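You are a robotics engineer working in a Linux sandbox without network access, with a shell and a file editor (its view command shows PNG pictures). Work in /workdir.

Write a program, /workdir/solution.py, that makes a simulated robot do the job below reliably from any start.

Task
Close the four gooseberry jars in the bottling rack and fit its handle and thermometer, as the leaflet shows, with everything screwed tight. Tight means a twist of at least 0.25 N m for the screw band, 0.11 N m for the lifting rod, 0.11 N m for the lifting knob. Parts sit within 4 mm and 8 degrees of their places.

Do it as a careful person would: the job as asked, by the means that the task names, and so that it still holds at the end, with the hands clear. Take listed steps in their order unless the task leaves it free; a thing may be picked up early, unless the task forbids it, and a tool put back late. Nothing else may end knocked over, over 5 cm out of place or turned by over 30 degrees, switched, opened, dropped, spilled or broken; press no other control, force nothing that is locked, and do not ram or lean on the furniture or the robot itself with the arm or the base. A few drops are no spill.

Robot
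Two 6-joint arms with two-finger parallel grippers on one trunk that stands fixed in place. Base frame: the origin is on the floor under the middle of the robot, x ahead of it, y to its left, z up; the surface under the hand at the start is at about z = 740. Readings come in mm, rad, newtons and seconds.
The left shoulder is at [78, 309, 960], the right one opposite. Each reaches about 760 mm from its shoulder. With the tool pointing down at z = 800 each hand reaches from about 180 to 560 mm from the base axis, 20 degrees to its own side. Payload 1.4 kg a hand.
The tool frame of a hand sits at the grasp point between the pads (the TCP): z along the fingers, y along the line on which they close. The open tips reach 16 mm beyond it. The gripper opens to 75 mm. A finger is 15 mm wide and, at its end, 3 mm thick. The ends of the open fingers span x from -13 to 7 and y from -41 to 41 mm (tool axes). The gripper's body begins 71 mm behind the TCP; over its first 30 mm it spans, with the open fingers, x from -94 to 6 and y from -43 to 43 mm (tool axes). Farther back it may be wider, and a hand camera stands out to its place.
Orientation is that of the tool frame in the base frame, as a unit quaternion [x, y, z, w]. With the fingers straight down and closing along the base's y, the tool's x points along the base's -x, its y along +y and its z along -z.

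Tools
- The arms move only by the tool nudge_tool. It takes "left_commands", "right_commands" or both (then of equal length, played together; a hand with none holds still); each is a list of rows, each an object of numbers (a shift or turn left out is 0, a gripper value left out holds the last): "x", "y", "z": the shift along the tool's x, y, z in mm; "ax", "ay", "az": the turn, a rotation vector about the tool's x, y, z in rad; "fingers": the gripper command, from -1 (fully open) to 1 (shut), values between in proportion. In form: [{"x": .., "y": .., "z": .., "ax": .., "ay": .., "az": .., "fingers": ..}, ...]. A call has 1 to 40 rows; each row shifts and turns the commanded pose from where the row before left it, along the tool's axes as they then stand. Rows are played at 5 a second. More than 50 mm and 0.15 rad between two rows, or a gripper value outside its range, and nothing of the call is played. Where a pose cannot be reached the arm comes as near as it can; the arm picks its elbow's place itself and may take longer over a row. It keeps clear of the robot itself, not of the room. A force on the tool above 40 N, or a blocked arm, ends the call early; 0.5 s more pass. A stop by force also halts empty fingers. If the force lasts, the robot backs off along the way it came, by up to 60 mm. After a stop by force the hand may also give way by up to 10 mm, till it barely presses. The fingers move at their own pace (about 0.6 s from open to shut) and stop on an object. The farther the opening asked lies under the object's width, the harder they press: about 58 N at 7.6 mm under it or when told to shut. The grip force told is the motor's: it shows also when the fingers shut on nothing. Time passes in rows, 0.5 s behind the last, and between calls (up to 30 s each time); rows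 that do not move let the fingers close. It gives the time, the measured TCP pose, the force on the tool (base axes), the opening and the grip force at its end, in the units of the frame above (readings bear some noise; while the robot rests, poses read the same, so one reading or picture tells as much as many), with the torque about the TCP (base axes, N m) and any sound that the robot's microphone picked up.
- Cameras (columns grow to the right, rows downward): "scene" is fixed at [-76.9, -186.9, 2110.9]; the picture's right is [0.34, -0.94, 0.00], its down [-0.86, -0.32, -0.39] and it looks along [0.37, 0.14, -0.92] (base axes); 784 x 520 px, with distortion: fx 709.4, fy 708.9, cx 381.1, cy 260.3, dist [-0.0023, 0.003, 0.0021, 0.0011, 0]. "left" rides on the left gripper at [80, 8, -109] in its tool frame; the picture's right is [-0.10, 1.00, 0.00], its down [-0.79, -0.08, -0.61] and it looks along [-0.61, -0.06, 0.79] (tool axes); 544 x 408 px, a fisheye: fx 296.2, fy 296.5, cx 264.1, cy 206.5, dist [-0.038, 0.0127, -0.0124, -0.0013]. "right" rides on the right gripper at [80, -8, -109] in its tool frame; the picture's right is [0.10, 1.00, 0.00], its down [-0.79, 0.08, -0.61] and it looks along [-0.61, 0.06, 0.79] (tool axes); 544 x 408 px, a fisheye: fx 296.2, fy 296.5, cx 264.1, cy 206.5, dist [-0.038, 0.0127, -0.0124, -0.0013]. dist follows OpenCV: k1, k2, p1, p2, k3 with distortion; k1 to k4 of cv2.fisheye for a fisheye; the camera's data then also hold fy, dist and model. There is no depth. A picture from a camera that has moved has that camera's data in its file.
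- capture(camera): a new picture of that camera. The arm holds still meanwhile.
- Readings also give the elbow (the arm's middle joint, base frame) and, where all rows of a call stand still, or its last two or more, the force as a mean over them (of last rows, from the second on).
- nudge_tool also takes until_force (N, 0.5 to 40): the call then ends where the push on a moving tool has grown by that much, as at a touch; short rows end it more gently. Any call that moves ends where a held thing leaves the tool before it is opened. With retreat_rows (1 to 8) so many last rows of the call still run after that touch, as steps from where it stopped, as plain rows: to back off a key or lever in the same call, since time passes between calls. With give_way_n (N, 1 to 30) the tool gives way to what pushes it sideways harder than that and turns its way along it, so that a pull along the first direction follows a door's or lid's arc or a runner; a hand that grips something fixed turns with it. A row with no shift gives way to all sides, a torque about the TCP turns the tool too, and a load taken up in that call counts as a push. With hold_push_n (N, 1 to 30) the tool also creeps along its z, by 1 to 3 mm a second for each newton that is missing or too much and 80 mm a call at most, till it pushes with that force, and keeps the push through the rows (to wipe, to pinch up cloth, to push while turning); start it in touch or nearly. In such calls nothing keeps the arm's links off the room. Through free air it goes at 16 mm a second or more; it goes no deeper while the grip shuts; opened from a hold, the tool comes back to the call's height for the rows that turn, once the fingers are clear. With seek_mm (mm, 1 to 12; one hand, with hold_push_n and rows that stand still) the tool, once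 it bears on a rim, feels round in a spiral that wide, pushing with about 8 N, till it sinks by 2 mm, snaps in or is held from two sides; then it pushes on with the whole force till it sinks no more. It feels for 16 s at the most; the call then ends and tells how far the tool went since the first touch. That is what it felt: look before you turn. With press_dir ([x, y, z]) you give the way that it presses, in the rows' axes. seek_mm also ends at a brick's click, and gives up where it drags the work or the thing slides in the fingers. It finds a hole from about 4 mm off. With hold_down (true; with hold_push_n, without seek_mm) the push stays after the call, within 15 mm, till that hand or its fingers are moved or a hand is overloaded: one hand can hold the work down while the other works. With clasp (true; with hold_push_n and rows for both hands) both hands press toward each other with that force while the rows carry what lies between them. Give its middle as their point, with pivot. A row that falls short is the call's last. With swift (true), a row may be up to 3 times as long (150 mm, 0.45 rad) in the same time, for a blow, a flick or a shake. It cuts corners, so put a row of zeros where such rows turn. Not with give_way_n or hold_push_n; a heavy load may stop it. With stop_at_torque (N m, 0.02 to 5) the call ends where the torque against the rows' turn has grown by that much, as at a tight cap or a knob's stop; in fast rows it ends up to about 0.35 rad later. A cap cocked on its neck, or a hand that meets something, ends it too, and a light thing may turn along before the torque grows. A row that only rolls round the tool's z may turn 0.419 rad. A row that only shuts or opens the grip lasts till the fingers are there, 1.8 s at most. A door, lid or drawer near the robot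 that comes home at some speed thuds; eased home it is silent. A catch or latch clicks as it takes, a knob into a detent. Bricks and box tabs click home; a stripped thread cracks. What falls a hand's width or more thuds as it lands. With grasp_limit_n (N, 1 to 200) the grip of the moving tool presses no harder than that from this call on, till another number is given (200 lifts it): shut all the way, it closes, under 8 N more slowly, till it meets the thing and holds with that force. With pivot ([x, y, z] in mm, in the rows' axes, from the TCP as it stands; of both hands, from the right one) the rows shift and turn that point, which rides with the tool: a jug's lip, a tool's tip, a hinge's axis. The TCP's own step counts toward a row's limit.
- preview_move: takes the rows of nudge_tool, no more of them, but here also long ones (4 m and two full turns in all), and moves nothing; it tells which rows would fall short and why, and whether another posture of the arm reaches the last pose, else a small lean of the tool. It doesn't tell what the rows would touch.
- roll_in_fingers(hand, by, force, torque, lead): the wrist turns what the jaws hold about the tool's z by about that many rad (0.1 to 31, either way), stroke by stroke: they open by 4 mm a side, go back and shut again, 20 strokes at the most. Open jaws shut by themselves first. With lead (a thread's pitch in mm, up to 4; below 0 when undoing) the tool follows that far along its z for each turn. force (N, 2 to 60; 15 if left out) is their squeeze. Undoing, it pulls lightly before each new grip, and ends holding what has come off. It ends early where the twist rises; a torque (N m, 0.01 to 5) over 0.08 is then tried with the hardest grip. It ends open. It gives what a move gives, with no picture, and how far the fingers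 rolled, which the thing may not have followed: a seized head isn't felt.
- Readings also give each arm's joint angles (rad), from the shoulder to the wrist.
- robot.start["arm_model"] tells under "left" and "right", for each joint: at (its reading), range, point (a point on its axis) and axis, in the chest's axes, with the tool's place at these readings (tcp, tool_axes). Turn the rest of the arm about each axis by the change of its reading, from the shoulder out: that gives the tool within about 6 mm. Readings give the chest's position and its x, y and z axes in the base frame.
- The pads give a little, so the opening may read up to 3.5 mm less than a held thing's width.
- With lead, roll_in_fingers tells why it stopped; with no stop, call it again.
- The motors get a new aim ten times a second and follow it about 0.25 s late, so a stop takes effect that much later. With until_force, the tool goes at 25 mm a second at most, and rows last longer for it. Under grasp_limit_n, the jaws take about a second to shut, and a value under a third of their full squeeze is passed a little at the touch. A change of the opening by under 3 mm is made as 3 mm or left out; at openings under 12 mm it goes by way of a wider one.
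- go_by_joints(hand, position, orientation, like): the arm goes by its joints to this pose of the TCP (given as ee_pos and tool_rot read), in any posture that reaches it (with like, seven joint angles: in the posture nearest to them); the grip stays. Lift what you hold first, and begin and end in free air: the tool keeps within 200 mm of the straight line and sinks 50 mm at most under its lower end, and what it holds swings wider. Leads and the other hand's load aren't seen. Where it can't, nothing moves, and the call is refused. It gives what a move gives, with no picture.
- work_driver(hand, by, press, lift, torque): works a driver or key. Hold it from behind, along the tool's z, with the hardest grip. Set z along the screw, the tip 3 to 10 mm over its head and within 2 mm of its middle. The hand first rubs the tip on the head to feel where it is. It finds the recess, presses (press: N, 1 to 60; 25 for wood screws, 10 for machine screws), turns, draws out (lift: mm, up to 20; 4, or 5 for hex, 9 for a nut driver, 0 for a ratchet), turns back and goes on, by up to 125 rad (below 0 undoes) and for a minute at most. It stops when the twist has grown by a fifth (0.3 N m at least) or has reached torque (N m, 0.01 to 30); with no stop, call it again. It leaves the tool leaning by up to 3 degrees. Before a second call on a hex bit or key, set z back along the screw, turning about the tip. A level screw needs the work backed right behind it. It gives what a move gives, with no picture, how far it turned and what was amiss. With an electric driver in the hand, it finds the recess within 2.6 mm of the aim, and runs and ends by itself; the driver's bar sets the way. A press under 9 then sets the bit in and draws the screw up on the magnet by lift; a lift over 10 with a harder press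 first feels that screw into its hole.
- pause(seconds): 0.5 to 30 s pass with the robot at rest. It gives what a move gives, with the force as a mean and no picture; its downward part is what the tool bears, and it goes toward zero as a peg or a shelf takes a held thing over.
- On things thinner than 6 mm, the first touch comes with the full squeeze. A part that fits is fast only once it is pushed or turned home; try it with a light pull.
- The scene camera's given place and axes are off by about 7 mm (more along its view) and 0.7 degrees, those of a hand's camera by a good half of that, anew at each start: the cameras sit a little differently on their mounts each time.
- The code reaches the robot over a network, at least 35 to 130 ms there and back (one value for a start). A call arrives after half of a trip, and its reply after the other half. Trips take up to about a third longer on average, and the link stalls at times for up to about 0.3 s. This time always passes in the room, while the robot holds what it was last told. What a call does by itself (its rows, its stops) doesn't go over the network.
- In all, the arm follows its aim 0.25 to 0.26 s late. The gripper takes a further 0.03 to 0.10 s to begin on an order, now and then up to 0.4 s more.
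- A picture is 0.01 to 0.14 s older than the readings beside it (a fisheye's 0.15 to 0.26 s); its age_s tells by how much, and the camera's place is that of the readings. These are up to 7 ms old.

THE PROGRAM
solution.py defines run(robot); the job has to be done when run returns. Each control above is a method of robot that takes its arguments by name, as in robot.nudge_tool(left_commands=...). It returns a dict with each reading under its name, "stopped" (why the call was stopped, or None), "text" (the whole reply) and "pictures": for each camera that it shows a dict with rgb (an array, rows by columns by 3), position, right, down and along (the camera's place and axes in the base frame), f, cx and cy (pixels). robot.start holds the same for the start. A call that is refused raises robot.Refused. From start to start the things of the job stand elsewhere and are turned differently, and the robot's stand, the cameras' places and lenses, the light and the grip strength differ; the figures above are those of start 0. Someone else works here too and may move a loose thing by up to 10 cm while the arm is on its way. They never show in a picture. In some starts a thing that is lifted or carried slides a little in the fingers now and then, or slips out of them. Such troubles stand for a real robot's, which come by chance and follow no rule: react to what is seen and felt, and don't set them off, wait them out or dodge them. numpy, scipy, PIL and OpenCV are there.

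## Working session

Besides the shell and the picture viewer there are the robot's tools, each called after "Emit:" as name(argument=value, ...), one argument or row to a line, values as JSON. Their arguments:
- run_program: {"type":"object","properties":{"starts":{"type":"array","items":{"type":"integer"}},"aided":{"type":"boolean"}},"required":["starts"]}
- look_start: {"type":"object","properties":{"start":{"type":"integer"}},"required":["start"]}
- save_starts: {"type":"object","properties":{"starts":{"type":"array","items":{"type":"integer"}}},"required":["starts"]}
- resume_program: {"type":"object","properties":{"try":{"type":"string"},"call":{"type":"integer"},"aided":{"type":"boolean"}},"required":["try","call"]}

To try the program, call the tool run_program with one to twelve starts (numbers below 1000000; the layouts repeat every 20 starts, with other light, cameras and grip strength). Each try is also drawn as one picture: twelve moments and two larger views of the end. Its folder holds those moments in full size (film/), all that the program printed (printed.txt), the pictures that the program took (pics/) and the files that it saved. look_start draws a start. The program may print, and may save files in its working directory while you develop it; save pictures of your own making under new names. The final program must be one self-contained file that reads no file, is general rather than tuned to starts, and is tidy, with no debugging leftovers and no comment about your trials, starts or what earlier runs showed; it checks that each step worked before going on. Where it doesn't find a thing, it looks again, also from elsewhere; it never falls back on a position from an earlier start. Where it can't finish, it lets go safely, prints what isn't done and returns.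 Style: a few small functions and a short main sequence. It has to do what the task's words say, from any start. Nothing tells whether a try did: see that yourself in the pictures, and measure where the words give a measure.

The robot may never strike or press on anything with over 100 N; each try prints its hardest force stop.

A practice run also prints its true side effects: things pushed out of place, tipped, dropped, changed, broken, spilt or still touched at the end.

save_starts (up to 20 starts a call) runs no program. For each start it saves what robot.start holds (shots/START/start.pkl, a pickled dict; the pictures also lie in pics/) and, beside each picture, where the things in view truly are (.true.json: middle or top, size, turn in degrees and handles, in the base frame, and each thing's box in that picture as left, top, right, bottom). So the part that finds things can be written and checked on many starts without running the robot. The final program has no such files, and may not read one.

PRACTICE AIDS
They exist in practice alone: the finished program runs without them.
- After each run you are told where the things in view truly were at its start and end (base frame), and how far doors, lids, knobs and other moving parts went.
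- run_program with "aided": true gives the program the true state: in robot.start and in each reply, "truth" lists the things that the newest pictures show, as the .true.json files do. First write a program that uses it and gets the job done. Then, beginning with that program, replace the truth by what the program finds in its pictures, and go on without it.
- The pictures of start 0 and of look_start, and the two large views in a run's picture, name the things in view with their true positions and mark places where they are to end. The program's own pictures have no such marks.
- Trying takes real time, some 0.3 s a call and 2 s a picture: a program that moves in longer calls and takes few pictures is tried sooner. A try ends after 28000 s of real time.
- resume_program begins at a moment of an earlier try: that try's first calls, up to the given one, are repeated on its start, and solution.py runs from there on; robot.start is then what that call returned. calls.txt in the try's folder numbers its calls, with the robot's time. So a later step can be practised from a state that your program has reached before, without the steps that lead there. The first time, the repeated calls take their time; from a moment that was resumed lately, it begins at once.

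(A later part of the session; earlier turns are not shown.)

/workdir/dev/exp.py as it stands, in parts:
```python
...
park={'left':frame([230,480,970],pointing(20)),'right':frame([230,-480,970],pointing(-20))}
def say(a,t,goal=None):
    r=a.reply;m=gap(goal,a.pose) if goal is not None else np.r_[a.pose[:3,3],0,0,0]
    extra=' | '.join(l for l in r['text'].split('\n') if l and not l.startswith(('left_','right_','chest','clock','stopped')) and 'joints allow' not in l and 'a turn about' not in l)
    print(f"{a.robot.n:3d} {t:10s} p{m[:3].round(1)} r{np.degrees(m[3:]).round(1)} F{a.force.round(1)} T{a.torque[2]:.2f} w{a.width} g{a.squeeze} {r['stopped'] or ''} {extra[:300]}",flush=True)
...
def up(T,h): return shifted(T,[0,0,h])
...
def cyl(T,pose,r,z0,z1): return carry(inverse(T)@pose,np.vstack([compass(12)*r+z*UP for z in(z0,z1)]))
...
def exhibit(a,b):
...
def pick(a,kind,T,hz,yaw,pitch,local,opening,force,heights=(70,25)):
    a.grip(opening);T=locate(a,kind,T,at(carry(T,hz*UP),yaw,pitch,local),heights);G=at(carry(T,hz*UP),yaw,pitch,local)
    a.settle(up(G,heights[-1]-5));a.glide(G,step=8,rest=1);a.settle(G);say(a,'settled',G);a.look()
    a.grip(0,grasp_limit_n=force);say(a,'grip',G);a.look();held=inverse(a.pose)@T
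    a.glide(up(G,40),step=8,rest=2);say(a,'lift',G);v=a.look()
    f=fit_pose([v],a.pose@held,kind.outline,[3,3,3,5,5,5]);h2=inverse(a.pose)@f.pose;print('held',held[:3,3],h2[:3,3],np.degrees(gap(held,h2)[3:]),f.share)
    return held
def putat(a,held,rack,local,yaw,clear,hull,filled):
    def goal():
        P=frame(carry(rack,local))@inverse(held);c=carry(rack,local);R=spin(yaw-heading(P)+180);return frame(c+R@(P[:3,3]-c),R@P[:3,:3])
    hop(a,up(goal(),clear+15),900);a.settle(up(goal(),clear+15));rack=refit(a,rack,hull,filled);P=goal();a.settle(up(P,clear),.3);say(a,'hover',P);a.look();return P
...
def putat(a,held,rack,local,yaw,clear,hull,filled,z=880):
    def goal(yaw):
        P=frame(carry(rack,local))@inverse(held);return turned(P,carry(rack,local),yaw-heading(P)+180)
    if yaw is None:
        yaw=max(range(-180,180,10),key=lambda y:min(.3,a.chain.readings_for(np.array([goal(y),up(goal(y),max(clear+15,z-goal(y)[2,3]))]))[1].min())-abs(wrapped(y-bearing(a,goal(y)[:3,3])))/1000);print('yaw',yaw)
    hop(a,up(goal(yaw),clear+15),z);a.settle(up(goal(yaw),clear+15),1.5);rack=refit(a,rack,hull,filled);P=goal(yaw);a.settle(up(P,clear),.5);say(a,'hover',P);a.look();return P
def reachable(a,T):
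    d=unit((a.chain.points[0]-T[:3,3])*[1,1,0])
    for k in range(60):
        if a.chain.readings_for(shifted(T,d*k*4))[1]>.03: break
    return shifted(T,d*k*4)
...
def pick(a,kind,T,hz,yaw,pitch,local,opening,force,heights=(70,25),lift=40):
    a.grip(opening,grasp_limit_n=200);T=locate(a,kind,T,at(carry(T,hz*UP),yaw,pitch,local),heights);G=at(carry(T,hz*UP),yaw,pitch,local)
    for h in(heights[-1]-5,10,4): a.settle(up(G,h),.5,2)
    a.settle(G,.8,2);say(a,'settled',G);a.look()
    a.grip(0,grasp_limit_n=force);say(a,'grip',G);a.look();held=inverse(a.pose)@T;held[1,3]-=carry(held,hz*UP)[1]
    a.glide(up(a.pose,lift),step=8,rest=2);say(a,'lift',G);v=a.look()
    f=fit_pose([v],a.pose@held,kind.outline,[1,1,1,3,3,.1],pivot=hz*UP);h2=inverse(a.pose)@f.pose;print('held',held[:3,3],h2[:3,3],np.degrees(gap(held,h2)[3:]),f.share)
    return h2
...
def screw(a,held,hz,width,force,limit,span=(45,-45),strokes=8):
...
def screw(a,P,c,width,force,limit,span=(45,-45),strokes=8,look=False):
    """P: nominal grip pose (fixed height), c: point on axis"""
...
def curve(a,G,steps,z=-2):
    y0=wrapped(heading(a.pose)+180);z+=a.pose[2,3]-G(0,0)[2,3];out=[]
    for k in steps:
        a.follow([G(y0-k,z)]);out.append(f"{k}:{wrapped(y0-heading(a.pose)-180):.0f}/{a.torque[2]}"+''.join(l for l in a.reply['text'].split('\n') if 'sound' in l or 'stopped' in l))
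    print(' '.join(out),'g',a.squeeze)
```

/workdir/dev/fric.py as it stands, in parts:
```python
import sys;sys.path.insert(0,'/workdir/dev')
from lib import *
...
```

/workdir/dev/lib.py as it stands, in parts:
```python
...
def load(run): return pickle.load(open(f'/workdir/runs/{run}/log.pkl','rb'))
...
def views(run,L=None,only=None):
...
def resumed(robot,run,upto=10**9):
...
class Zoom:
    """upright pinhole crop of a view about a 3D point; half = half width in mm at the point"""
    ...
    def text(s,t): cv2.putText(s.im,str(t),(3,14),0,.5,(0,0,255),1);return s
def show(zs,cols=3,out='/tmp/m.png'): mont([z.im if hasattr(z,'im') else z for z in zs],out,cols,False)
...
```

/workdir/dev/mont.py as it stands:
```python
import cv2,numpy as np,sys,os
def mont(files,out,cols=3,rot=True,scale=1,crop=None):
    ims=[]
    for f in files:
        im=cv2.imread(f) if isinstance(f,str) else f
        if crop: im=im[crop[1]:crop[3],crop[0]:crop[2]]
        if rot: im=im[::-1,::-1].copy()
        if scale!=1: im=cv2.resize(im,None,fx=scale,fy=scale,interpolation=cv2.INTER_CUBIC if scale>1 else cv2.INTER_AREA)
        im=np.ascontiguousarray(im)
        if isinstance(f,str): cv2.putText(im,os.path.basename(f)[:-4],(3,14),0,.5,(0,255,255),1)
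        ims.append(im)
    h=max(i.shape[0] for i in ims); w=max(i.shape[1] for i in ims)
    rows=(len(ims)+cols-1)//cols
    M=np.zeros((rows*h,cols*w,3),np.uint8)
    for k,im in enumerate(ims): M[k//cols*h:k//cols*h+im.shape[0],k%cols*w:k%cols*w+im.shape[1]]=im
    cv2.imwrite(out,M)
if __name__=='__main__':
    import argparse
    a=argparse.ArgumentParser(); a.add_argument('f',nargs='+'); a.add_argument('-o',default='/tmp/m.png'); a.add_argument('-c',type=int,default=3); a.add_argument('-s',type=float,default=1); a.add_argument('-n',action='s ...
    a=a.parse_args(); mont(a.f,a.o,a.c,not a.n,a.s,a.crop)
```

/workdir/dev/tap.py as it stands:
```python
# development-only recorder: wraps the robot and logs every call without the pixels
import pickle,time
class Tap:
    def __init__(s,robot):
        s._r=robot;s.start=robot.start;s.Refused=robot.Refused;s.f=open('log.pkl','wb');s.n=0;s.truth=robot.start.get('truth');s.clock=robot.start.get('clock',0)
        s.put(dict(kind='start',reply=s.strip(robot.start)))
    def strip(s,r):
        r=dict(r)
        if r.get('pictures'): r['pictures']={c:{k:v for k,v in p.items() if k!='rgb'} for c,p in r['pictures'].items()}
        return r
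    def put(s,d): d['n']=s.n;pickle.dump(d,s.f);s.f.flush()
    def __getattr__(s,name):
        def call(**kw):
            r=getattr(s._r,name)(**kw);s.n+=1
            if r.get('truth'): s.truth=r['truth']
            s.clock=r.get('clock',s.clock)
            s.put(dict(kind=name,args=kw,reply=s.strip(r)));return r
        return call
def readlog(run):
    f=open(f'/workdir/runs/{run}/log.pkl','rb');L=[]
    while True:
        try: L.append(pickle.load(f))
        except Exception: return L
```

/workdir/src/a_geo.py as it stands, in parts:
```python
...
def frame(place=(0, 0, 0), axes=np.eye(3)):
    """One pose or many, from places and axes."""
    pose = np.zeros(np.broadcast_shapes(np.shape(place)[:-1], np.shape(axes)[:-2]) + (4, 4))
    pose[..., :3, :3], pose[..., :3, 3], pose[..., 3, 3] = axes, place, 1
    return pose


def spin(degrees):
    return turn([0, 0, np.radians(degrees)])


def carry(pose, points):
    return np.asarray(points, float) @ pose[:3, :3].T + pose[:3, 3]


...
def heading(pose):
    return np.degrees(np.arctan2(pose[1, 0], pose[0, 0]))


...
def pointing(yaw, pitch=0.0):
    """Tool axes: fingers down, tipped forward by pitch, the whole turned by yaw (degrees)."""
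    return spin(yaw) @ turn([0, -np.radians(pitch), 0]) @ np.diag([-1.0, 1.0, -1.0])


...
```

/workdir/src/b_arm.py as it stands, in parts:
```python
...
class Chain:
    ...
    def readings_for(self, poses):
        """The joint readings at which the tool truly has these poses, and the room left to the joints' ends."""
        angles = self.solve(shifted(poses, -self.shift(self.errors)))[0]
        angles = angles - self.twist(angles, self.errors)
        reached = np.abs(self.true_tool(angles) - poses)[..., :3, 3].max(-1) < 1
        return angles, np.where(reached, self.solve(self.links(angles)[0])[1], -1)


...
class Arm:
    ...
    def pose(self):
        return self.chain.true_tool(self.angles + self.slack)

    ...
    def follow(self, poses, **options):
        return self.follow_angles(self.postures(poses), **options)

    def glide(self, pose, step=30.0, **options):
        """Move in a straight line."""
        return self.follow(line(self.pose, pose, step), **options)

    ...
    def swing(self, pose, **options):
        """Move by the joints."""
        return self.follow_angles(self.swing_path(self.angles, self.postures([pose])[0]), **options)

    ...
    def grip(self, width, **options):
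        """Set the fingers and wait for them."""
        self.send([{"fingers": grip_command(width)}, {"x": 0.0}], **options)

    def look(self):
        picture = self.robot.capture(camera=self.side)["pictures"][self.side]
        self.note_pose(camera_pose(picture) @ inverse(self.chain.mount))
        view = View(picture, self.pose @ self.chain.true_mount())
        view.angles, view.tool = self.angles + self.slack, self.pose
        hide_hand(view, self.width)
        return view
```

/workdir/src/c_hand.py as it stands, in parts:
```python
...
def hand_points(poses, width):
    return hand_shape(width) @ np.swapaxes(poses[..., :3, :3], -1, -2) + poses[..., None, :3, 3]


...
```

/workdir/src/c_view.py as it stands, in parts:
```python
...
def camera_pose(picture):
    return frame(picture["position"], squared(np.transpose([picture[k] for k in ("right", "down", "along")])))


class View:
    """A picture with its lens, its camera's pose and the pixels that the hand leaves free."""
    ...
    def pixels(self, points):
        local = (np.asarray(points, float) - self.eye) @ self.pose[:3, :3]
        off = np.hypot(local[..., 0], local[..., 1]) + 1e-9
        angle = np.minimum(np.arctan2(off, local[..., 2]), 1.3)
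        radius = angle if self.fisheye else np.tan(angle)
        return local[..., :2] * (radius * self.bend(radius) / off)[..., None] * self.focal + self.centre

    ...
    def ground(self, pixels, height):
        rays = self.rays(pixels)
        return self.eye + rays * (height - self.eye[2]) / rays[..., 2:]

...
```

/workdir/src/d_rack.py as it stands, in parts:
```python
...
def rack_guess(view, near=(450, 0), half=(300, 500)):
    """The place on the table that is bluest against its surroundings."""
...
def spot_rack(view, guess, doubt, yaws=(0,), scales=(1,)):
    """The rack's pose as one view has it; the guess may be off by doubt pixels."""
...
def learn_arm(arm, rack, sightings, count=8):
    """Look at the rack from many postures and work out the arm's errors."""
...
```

```bash
cd /workdir
tail -1 runs/030_start18/calls.txt; cat > solution.py <<'E'
import sys;sys.path.insert(0,'/workdir/dev')
from exp import *
def run(robot):
    robot,A,log=resumed(robot,'006_start18');L=A['left'];R=A['right'];robot.tag='knob'
    rack=[d for d in log if d['kind']=='rack'][0]['pose']
    d=[d for d in readlog('027_start18') if d['kind']=='note'][0];held=d['held'];P=d['P']
    G=screw(L,up(P,-13),(P@held)[:3,3],20,200,.2,(55,-55),3)
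    L.grip(45);L.glide(reachable(L,up(L.pose,70)))
    held=pick(L,KNOB,frame([396,393,738]),21,5,20,(0,0,9),58,25)
    exhibit(L,R)
    P=putat(L,held,rack,138*UP,-25,8,cyl(np.eye(4),held,19,0,32),(2,),950)
    robot.put(dict(kind='note',P=P,held=held))
    for h in(4,1,-2,-5,-8,-11,-14):
        L.follow([up(P,h)]);say(L,f'h{h}',P)
        if L.force[2]>2.5: break
    L.look();G=screw(L,up(P,-8),(P@held)[:3,3],37,200,.15,(55,-55),26);L.look()
    curve(L,G,range(3,25,3));L.look()
E
```

```text
672 939.7 s capture
```

Emit:
resume_program(
  try="030_start18",
  call=672,
)

```text
start 18: the program ran to its end; ended at 1209 s after 133 calls; force stops 0; side effects: br rod is still touched; picture: runs/031_start18/film.png
truly, at the start (base frame, mm): bottling rack middle [467.0, -28.0, 765.0], turned -88.0 degrees; gooseberry jar middle [308.0, -170.0, 781.0], turned 126.0 degrees; rubber ring middle [335.0, 135.0, 764.0], turned -90.0 degrees; glass lid middle [329.0, 376.0, 751.0], turned 54.0 degrees; gooseberry jar middle [449.0, -213.0, 786.0], turned 1.0 degrees; rubber ring middle [410.0, 135.0, 764.0], turned -90.0 degrees; glass lid middle [410.0, 210.0, 761.0], turned -90.0 degrees; gooseberry jar middle [621.0, -414.0, 776.0], turned 101.0 degrees; rubber ring middle [485.0, 135.0, 764.0], turned -90.0 degrees; glass lid middle [485.0, 210.0, 761.0], turned -90.0 degrees; gooseberry jar middle [627.0, -257.0, 782.0], turned 138.0 degrees; rubber ring middle [560.0, 135.0, 764.0], turned -90.0 degrees; glass lid middle [604.0, 34.0, 751.0], turned -110.0 degrees; bottling thermometer middle [560.0, 285.0, 821.0], turned -90.0 degrees; screw band middle [299.0, -315.0, 760.0], turned -4.0 degrees; screw band middle [410.0, -342.0, 760.0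], turned -89.0 degrees
truly, at the end (base frame, mm): bottling rack middle [468.0, -28.0, 765.0], turned -89.0 degrees; gooseberry jar middle [308.0, -170.0, 781.0], turned 126.0 degrees; rubber ring middle [334.0, 135.0, 764.0], turned -90.0 degrees; glass lid middle [329.0, 376.0, 751.0], turned 54.0 degrees; gooseberry jar middle [421.0, -75.0, 784.0], turned -34.0 degrees; rubber ring middle [421.0, -76.0, 820.0], turned -48.0 degrees; glass lid middle [420.0, -76.0, 824.0], turned -143.0 degrees; gooseberry jar middle [621.0, -414.0, 776.0], turned 101.0 degrees; rubber ring middle [485.0, 135.0, 764.0], turned -90.0 degrees; glass lid middle [485.0, 210.0, 761.0], turned -90.0 degrees; gooseberry jar middle [627.0, -257.0, 782.0], turned 138.0 degrees; rubber ring middle [560.0, 135.0, 764.0], turned -90.0 degrees; glass lid middle [604.0, 34.0, 751.0], turned -110.0 degrees; bottling thermometer middle [544.0, -27.0, 819.0], turned -120.0 degrees; screw band middle [287.0, -319.0, 758.0], turned -2.0 degrees; screw band middle [421.0, -75.0, 817.0], turned 54.0 degrees
resume keys ['stopped', 'text', 'clock', 'chest position', 'chest axes', 'taken', 'pictures', 'arm_model']
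0 17 z0.1 F[ 0.8 -0.7  1.3] T-0.09 t1.8 stopped in row 4 (left hand): the torque grew by the amount asked; the commanded pose is now the measured one []
located knob [394.43 394.78 740.93] 0.53
 19 settled    p[-0.  -0.5 -0.5] r[ 0.1  0.1 -0.4] F[ 0.6 -0.3  0.4] T0.01 w57.5 g0.1  
 21 grip       p[-0.9 -0.6 -1.9] r[-0.1  0.2 -0.3] F[0.1 0.1 0.4] T-0.01 w36.7 g21.3  
 23 lift       p[-2.9 -0.7 36.7] r[-0.2  0.6 -0.2] F[-0.5 -0.3 -1.6] T0.01 w36.7 g21.7  
held [ 5.65  0.16 27.57] [ 6.93  0.03 27.32] [-0.16  2.98  0.05] 0.5939933657646179
rack [2.23 2.24 0.48] [ 0.02  0.05 -1.64] 0.7485882997512817 59.88706398010254
 42 hover      p[ 0.3 -0.7  8.5] r[ 0.  -0.1  0.2] F[-1.8  1.1  0.1] T-0.01 w36.7 g21.2  
 44 h4         p[ 1.7 -1.5  5.8] r[-0.3 -0.5  0.2] F[ 2.9 -2.3  2.8] T0.04 w37.1 g21.7  
0 66 z14.2 F[ 4.  -2.8  2.9] T0.04 t3.0  []
1 174 z-0.1 F[-4.7  2.4 -1. ] T0.02 t4.3  []
2 282 z-0.4 F[-4.4  2.8 -1.4] T0.02 t4.3  []
3 390 z1.2 F[ 5.2 -2.6  1.7] T0.04 t4.3  []
4 498 z0.4 F[ 5.3 -2.9  0.7] T0.08 t4.4  []
5 606 z-1.3 F[-6.8  4.  -2.4] T0.03 t4.3  []
6 714 z-0.9 F[-5.8  2.6 -1.1] T0.05 t4.3  []
7 822 z-1.8 F[-7.   4.  -0.5] T-0.03 t4.5  []
8 930 z-1.8 F[ 5.2 -3.5  2.2] T0.04 t4.2  []
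9 1038 z-1.3 F[-4.9  3.3  0.2] T0.03 t4.3  []
10 1146 z-1.5 F[-4.9  3.2 -0.6] T0.05 t4.2  []
11 1254 z-1.3 F[-3.7  2.3 -0.3] T0.04 t4.2  []
12 1362 z-1.4 F[ 2.7 -2.9  1. ] T0.03 t4.2  []
13 1470 z1.4 F[ 0.7 -0.4  0.4] T-0.01 t4.2  []
14 1578 z-2.0 F[ 5.5 -3.9  2.1] T0.04 t4.2  []
15 1686 z-2.0 F[ 4.4 -3.4  4.1] T0.06 t4.3  []
16 1703 z-8.9 F[-2.   1.8 -1.5] T-0.01 t1.9 stopped in row 4 (left hand): the torque grew by the amount asked; the commanded pose is now the measured one []
3:3/0.15 6:6/0.17 9:9/0.13 12:13/0.13 15:15/0.08 18:19/0.07 21:21/0.07 24:24/0.11 g 57.4
```

```bash
cd /workdir; cat > /tmp/t.py <<'E'
import sys;sys.path.insert(0,"/workdir/dev")
from lib import *
V=views('031_start18');Z=[]
for v in V[2:]:
    if v.side=='left': tgt=carry(v.tool,[0,0,15])
    Z.append(Zoom(v,tgt,45,300,.8).text(f'{v.n} {v.width}'))
show(Z,6)
E
python /tmp/t.py
```

```text
(no output)
```

View /tmp/m.png

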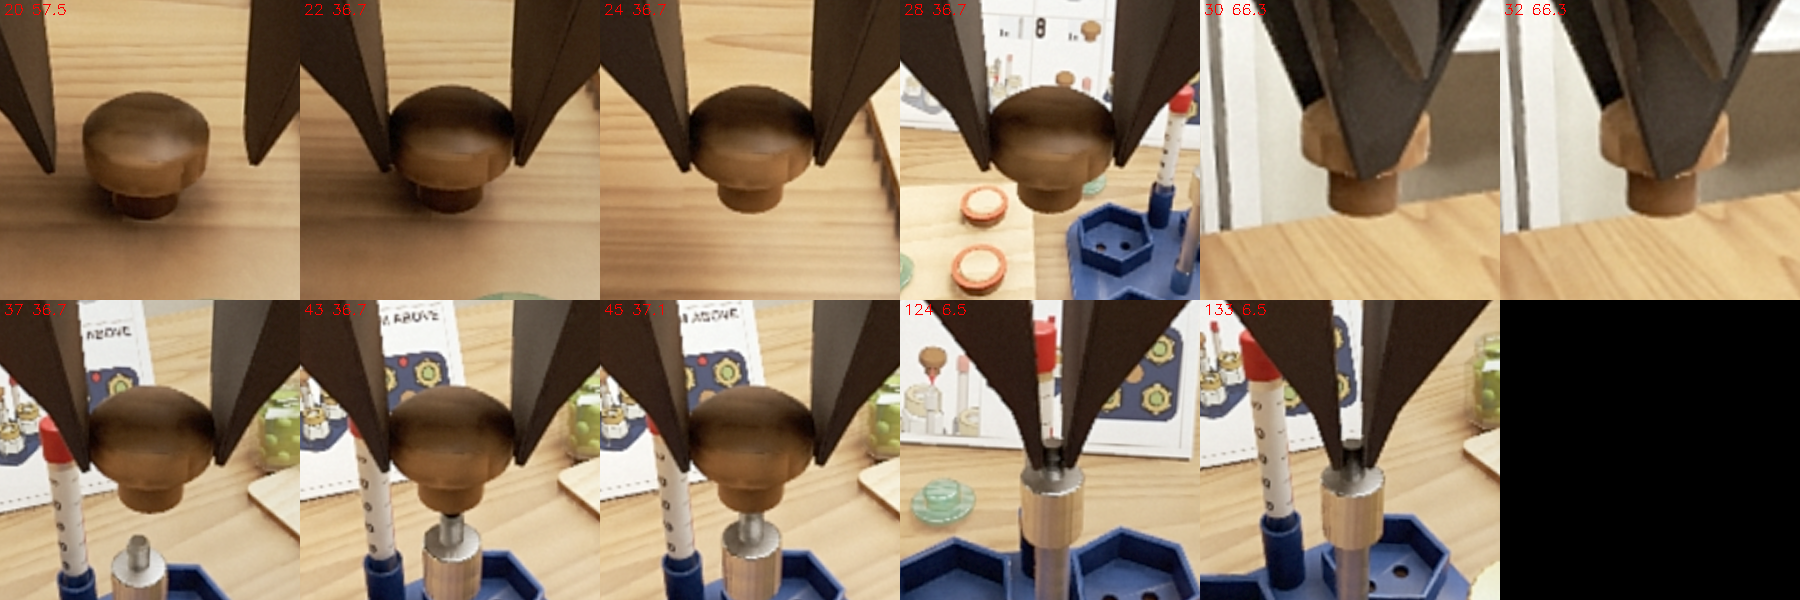

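```bash
cd /workdir; cat > solution.py <<'E'
import sys;sys.path.insert(0,'/workdir/dev')
from exp import *
def run(robot):
    robot,A,log=resumed(robot,'006_start18');L=A['left'];R=A['right'];robot.tag='knob'
    d=[d for d in readlog('031_start18') if d['kind']=='note'][0];held=d['held'];P=d['P']
    for h in(4,1,-2,-5,-8,-11,-14):
        L.follow([up(P,h)]);say(L,f'h{h}',P)
    L.look();G=screw(L,up(P,-8),(P@held)[:3,3],37,200,.15,(55,-55),26);L.look()
    curve(L,G,range(3,25,3));L.look();curve(L,G,range(-3,-35,-3));
E
```

```text
(no output)
```

Emit:
resume_program(
  try="031_start18",
  call=715,
)

```text
start 18: the program ran to its end; ended at 1332 s after 147 calls; force stops 1, the hardest at 59 N; side effects: br rod is still touched; picture: runs/032_start18/film.png
truly, at the start (base frame, mm): bottling rack middle [467.0, -28.0, 765.0], turned -88.0 degrees; gooseberry jar middle [308.0, -170.0, 781.0], turned 126.0 degrees; rubber ring middle [335.0, 135.0, 764.0], turned -90.0 degrees; glass lid middle [329.0, 376.0, 751.0], turned 54.0 degrees; gooseberry jar middle [449.0, -213.0, 786.0], turned 1.0 degrees; rubber ring middle [410.0, 135.0, 764.0], turned -90.0 degrees; glass lid middle [410.0, 210.0, 761.0], turned -90.0 degrees; gooseberry jar middle [621.0, -414.0, 776.0], turned 101.0 degrees; rubber ring middle [485.0, 135.0, 764.0], turned -90.0 degrees; glass lid middle [485.0, 210.0, 761.0], turned -90.0 degrees; gooseberry jar middle [627.0, -257.0, 782.0], turned 138.0 degrees; rubber ring middle [560.0, 135.0, 764.0], turned -90.0 degrees; glass lid middle [604.0, 34.0, 751.0], turned -110.0 degrees; bottling thermometer middle [560.0, 285.0, 821.0], turned -90.0 degrees; screw band middle [299.0, -315.0, 760.0], turned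 -4.0 degrees; screw band middle [410.0, -342.0, 760.0], turned -89.0 degrees
truly, at the end (base frame, mm): bottling rack middle [468.0, -28.0, 765.0], turned -89.0 degrees; gooseberry jar middle [308.0, -170.0, 781.0], turned 126.0 degrees; rubber ring middle [334.0, 135.0, 764.0], turned -90.0 degrees; glass lid middle [329.0, 376.0, 751.0], turned 54.0 degrees; gooseberry jar middle [421.0, -75.0, 784.0], turned -34.0 degrees; rubber ring middle [421.0, -76.0, 820.0], turned -48.0 degrees; glass lid middle [420.0, -76.0, 824.0], turned -143.0 degrees; gooseberry jar middle [621.0, -414.0, 776.0], turned 101.0 degrees; rubber ring middle [485.0, 135.0, 764.0], turned -90.0 degrees; glass lid middle [485.0, 210.0, 761.0], turned -90.0 degrees; gooseberry jar middle [627.0, -257.0, 782.0], turned 138.0 degrees; rubber ring middle [560.0, 135.0, 764.0], turned -90.0 degrees; glass lid middle [604.0, 34.0, 751.0], turned -110.0 degrees; bottling thermometer middle [544.0, -27.0, 819.0], turned -120.0 degrees; screw band middle [299.0, -315.0, 760.0], turned -4.0 degrees; screw band middle [421.0, -75.0, 817.0], turned 54.0 degrees
resume keys ['stopped', 'text', 'clock', 'chest position', 'chest axes', 'stops so far', 'taken', 'pictures', 'arm_model']
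  2 h4         p[-0.7 -1.4 -0.5] r[0.  0.3 0. ] F[-4.5  3.6 -1.3] T0.01 w0.0 g31.4  stops so far: 1, the hardest at 59 N
  3 h1         p[-0.3 -1.4 -0.1] r[-0.   0.1 -0. ] F[ 0.5 -1.6 -0.5] T0.02 w0.0 g31.4  stops so far: 1, the hardest at 59 N
  4 h-2        p[ 0.1 -1.7 -2. ] r[-0.   0.  -0.1] F[ 0.8  0.8 -0.1] T0.01 w0.0 g31.4  stops so far: 1, the hardest at 59 N
  5 h-5        p[-0.5 -1.2 -8.3] r[ 0.1  0.2 -0.1] F[ 3.4 -3.   0.7] T0.07 w0.0 g31.5  stops so far: 1, the hardest at 59 N
  6 h-8        p[-0.3 -1.2 -9.7] r[ 0.2  0.2 -0. ] F[-1.8  2.4  1.5] T-0.02 w0.0 g31.6  stops so far: 1, the hardest at 59 N
  7 h-11       p[ -0.1  -1.3 -10.1] r[ 0.1  0.1 -0. ] F[ 2.1 -2.6  4.3] T-0.03 w0.0 g31.6  stops so far: 1, the hardest at 59 N
  8 h-14       p[ -0.1  -1.3 -10.4] r[ 0.   0.1 -0. ] F[ 1.3 -1.6  6.9] T0.02 w0.0 g31.4  stops so far: 1, the hardest at 59 N
0 65 z-1.8 F[ 3.  -2.5  2.8] T0.05 t2.9  []
1 173 z0.6 F[-2.9  2.7 -0.7] T0.0 t4.2  []
2 280 z-1.0 F[0.6 0.7 0.2] T0.04 t4.2  []
3 389 z3.3 F[-2.7  0.7 -1. ] T0.03 t4.4  []
4 496 z-1.9 F[ 3.6 -3.   2.3] T0.05 t4.2  []
5 604 z-0.7 F[-6.6  3.5 -2.1] T0.02 t4.2  []
6 712 z-1.1 F[-2.2  1.8  1.4] T-0.02 t4.2  []
7 819 z-1.7 F[ 2.5 -1.1 -0.2] T0.03 t4.2  []
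8 927 z-1.4 F[-5.6  4.3 -0.5] T0.05 t4.3  []
9 1034 z0.0 F[-4.1  2.1 -0.5] T-0.01 t4.2  []
10 1142 z-1.0 F[-2.3  1.3  0.8] T0.08 t4.2  []
11 1250 z1.5 F[ 3.7 -2.9  0.6] T0.05 t4.3  []
12 1358 z-0.2 F[-5.1  3.1 -1.5] T0.06 t4.2  []
13 1465 z-0.9 F[-3.5  2.5 -0.6] T0.04 t4.2  []
14 1573 z-1.0 F[-6.7  4.4 -0.4] T0.06 t4.4  []
15 1681 z0.4 F[ 5.9 -3.7  2.2] T0.06 t4.2  []
16 1789 z-1.6 F[ 4.  -2.1  0.8] T0.0 t4.4  []
17 1897 z2.4 F[-5.6  3.2 -1.2] T0.0 t4.3  []
18 2004 z2.4 F[-6.   3.4 -2.2] T0.0 t4.3  []
19 2112 z0.1 F[-3.8  2.4 -2. ] T0.04 t4.3  []
20 2220 z-1.6 F[-3.   1.9 -1.4] T0.03 t4.2  []
21 2328 z-0.6 F[-4.9  2.3 -0.4] T0.05 t4.3  []
22 2435 z1.2 F[-4.2  2.2  0.5] T-0.01 t4.2  []
23 2543 z-1.7 F[ 3.  -2.7  1.9] T0.05 t4.3  []
24 2560 z-5.6 F[-0.9  1.6  0.2] T0.01 t2.0 stopped in row 4 (left hand): the torque grew by the amount asked; the commanded pose is now the measured one []
3:2/0.15 6:5/0.24 9:8/0.14 12:12/0.11 15:15/0.12 18:18/0.08 21:21/0.07 24:23/0.1 g 56.5
-3:-2/-0.14 -6:-5/-0.15 -9:-7/-0.18 -12:-11/-0.18 -15:-14/-0.15 -18:-17/-0.08 -21:-20/-0.14 -24:-23/-0.11 -27:-26/-0.08 -30:-29/-0.1 -33:-32/-0.17 g 57.4
```

```bash
cd /workdir
cat > solution.py <<'E'
import sys;sys.path.insert(0,'/workdir/dev')
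from exp import *
def survey_stations(arm):
    side = np.sign(arm.chain.points[0, 1])
    spots = [(230, -15, b) for b in (60, 20, -20, -60)] + [(375, 5, b) for b in (-40, -13, 13, 40)]
    return [frame([*(arm.chain.points[0] + spin(side * b) @ [r, 0, 0])[:2], TABLE + 235], pointing(side * b * 0.8, pitch)) for r, pitch, b in spots]
def run(robot):
    robot=Tap(robot);A={h:Arm(robot,h) for h in('left','right')};t=time.process_time()
    for h in A: A[h].swing(park[h])
    p=robot.capture(camera='scene')['pictures']['scene'];v=View(p,camera_pose(p))
    f=spot_rack(v,rack_guess(v),12,range(-45,46,5));rack=frame(v.ground(v.pixels(f.pose[:3,3]),TABLE),spin(heading(f.pose)));S={}
    for h,a in A.items():
        robot.tag='cal';rack=learn_arm(a,rack,S);robot.tag='survey'
        for P in survey_stations(a)[::-1]:
            a.swing(reachable(a,P),rest=1);a.look()
        a.swing(park[h])
    robot.put(dict(kind='rack',pose=rack,errors={h:a.chain.errors for h,a in A.items()}))
    print('rack',rack[:2,3],heading(rack),[len(s) for s in S.values()],'cpu',time.process_time()-t)
E
cat > /tmp/t.py <<'E'
import sys;sys.path.insert(0,'/workdir')
from solution import *
st=pickle.load(open('/workdir/shots/0/start.pkl','rb'))
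class R: start=st
for h in('left','right'):
    a=Arm(R,h);print(a.chain.points[0])
    for P in survey_stations(a): print(P[:3,3],a.chain.readings_for(P)[1].round(2),hand_points(P,75)[:,2].min().round())
E
python /tmp/t.py
```

```text
[ 59.9 300.  919. ]
[174.9  499.19 975.  ] 0.04 959.0
[276.03 378.66 975.  ] 0.04 959.0
[276.03 221.34 975.  ] 0.04 959.0
[174.9  100.81 975.  ] 0.04 959.0
[347.17  58.95 975.  ] 0.2 959.0
[425.29 215.64 975.  ] 0.2 959.0
[425.29 384.36 975.  ] 0.2 959.0
[347.17 541.05 975.  ] 0.2 959.0
[  59.9 -300.   919. ]
[ 174.9  -499.19  975.  ] 0.04 959.0
[ 276.03 -378.66  975.  ] 0.04 959.0
[ 276.03 -221.34  975.  ] 0.04 959.0
[ 174.9  -100.81  975.  ] 0.04 959.0
[347.17 -58.95 975.  ] 0.21 959.0
[ 425.29 -215.64  975.  ] 0.21 959.0
[ 425.29 -384.36  975.  ] 0.21 959.0
[ 347.17 -541.05  975.  ] 0.2 959.0
```

```bash
cd /workdir; sed -i 's/\[(230, -15, b) for b in (60, 20, -20, -60)\]/[(260, -10, b) for b in (55, 20, -15, -48)]/' solution.py; python /tmp/t.py | head -5
```

```text
[ 59.9 300.  919. ]
[209.03 512.98 975.  ] 0.09 959.0
[304.22 388.93 975.  ] 0.08 959.0
[311.04 232.71 975.  ] 0.08 959.0
[233.87 106.78 975.  ] 0.08 959.0
```

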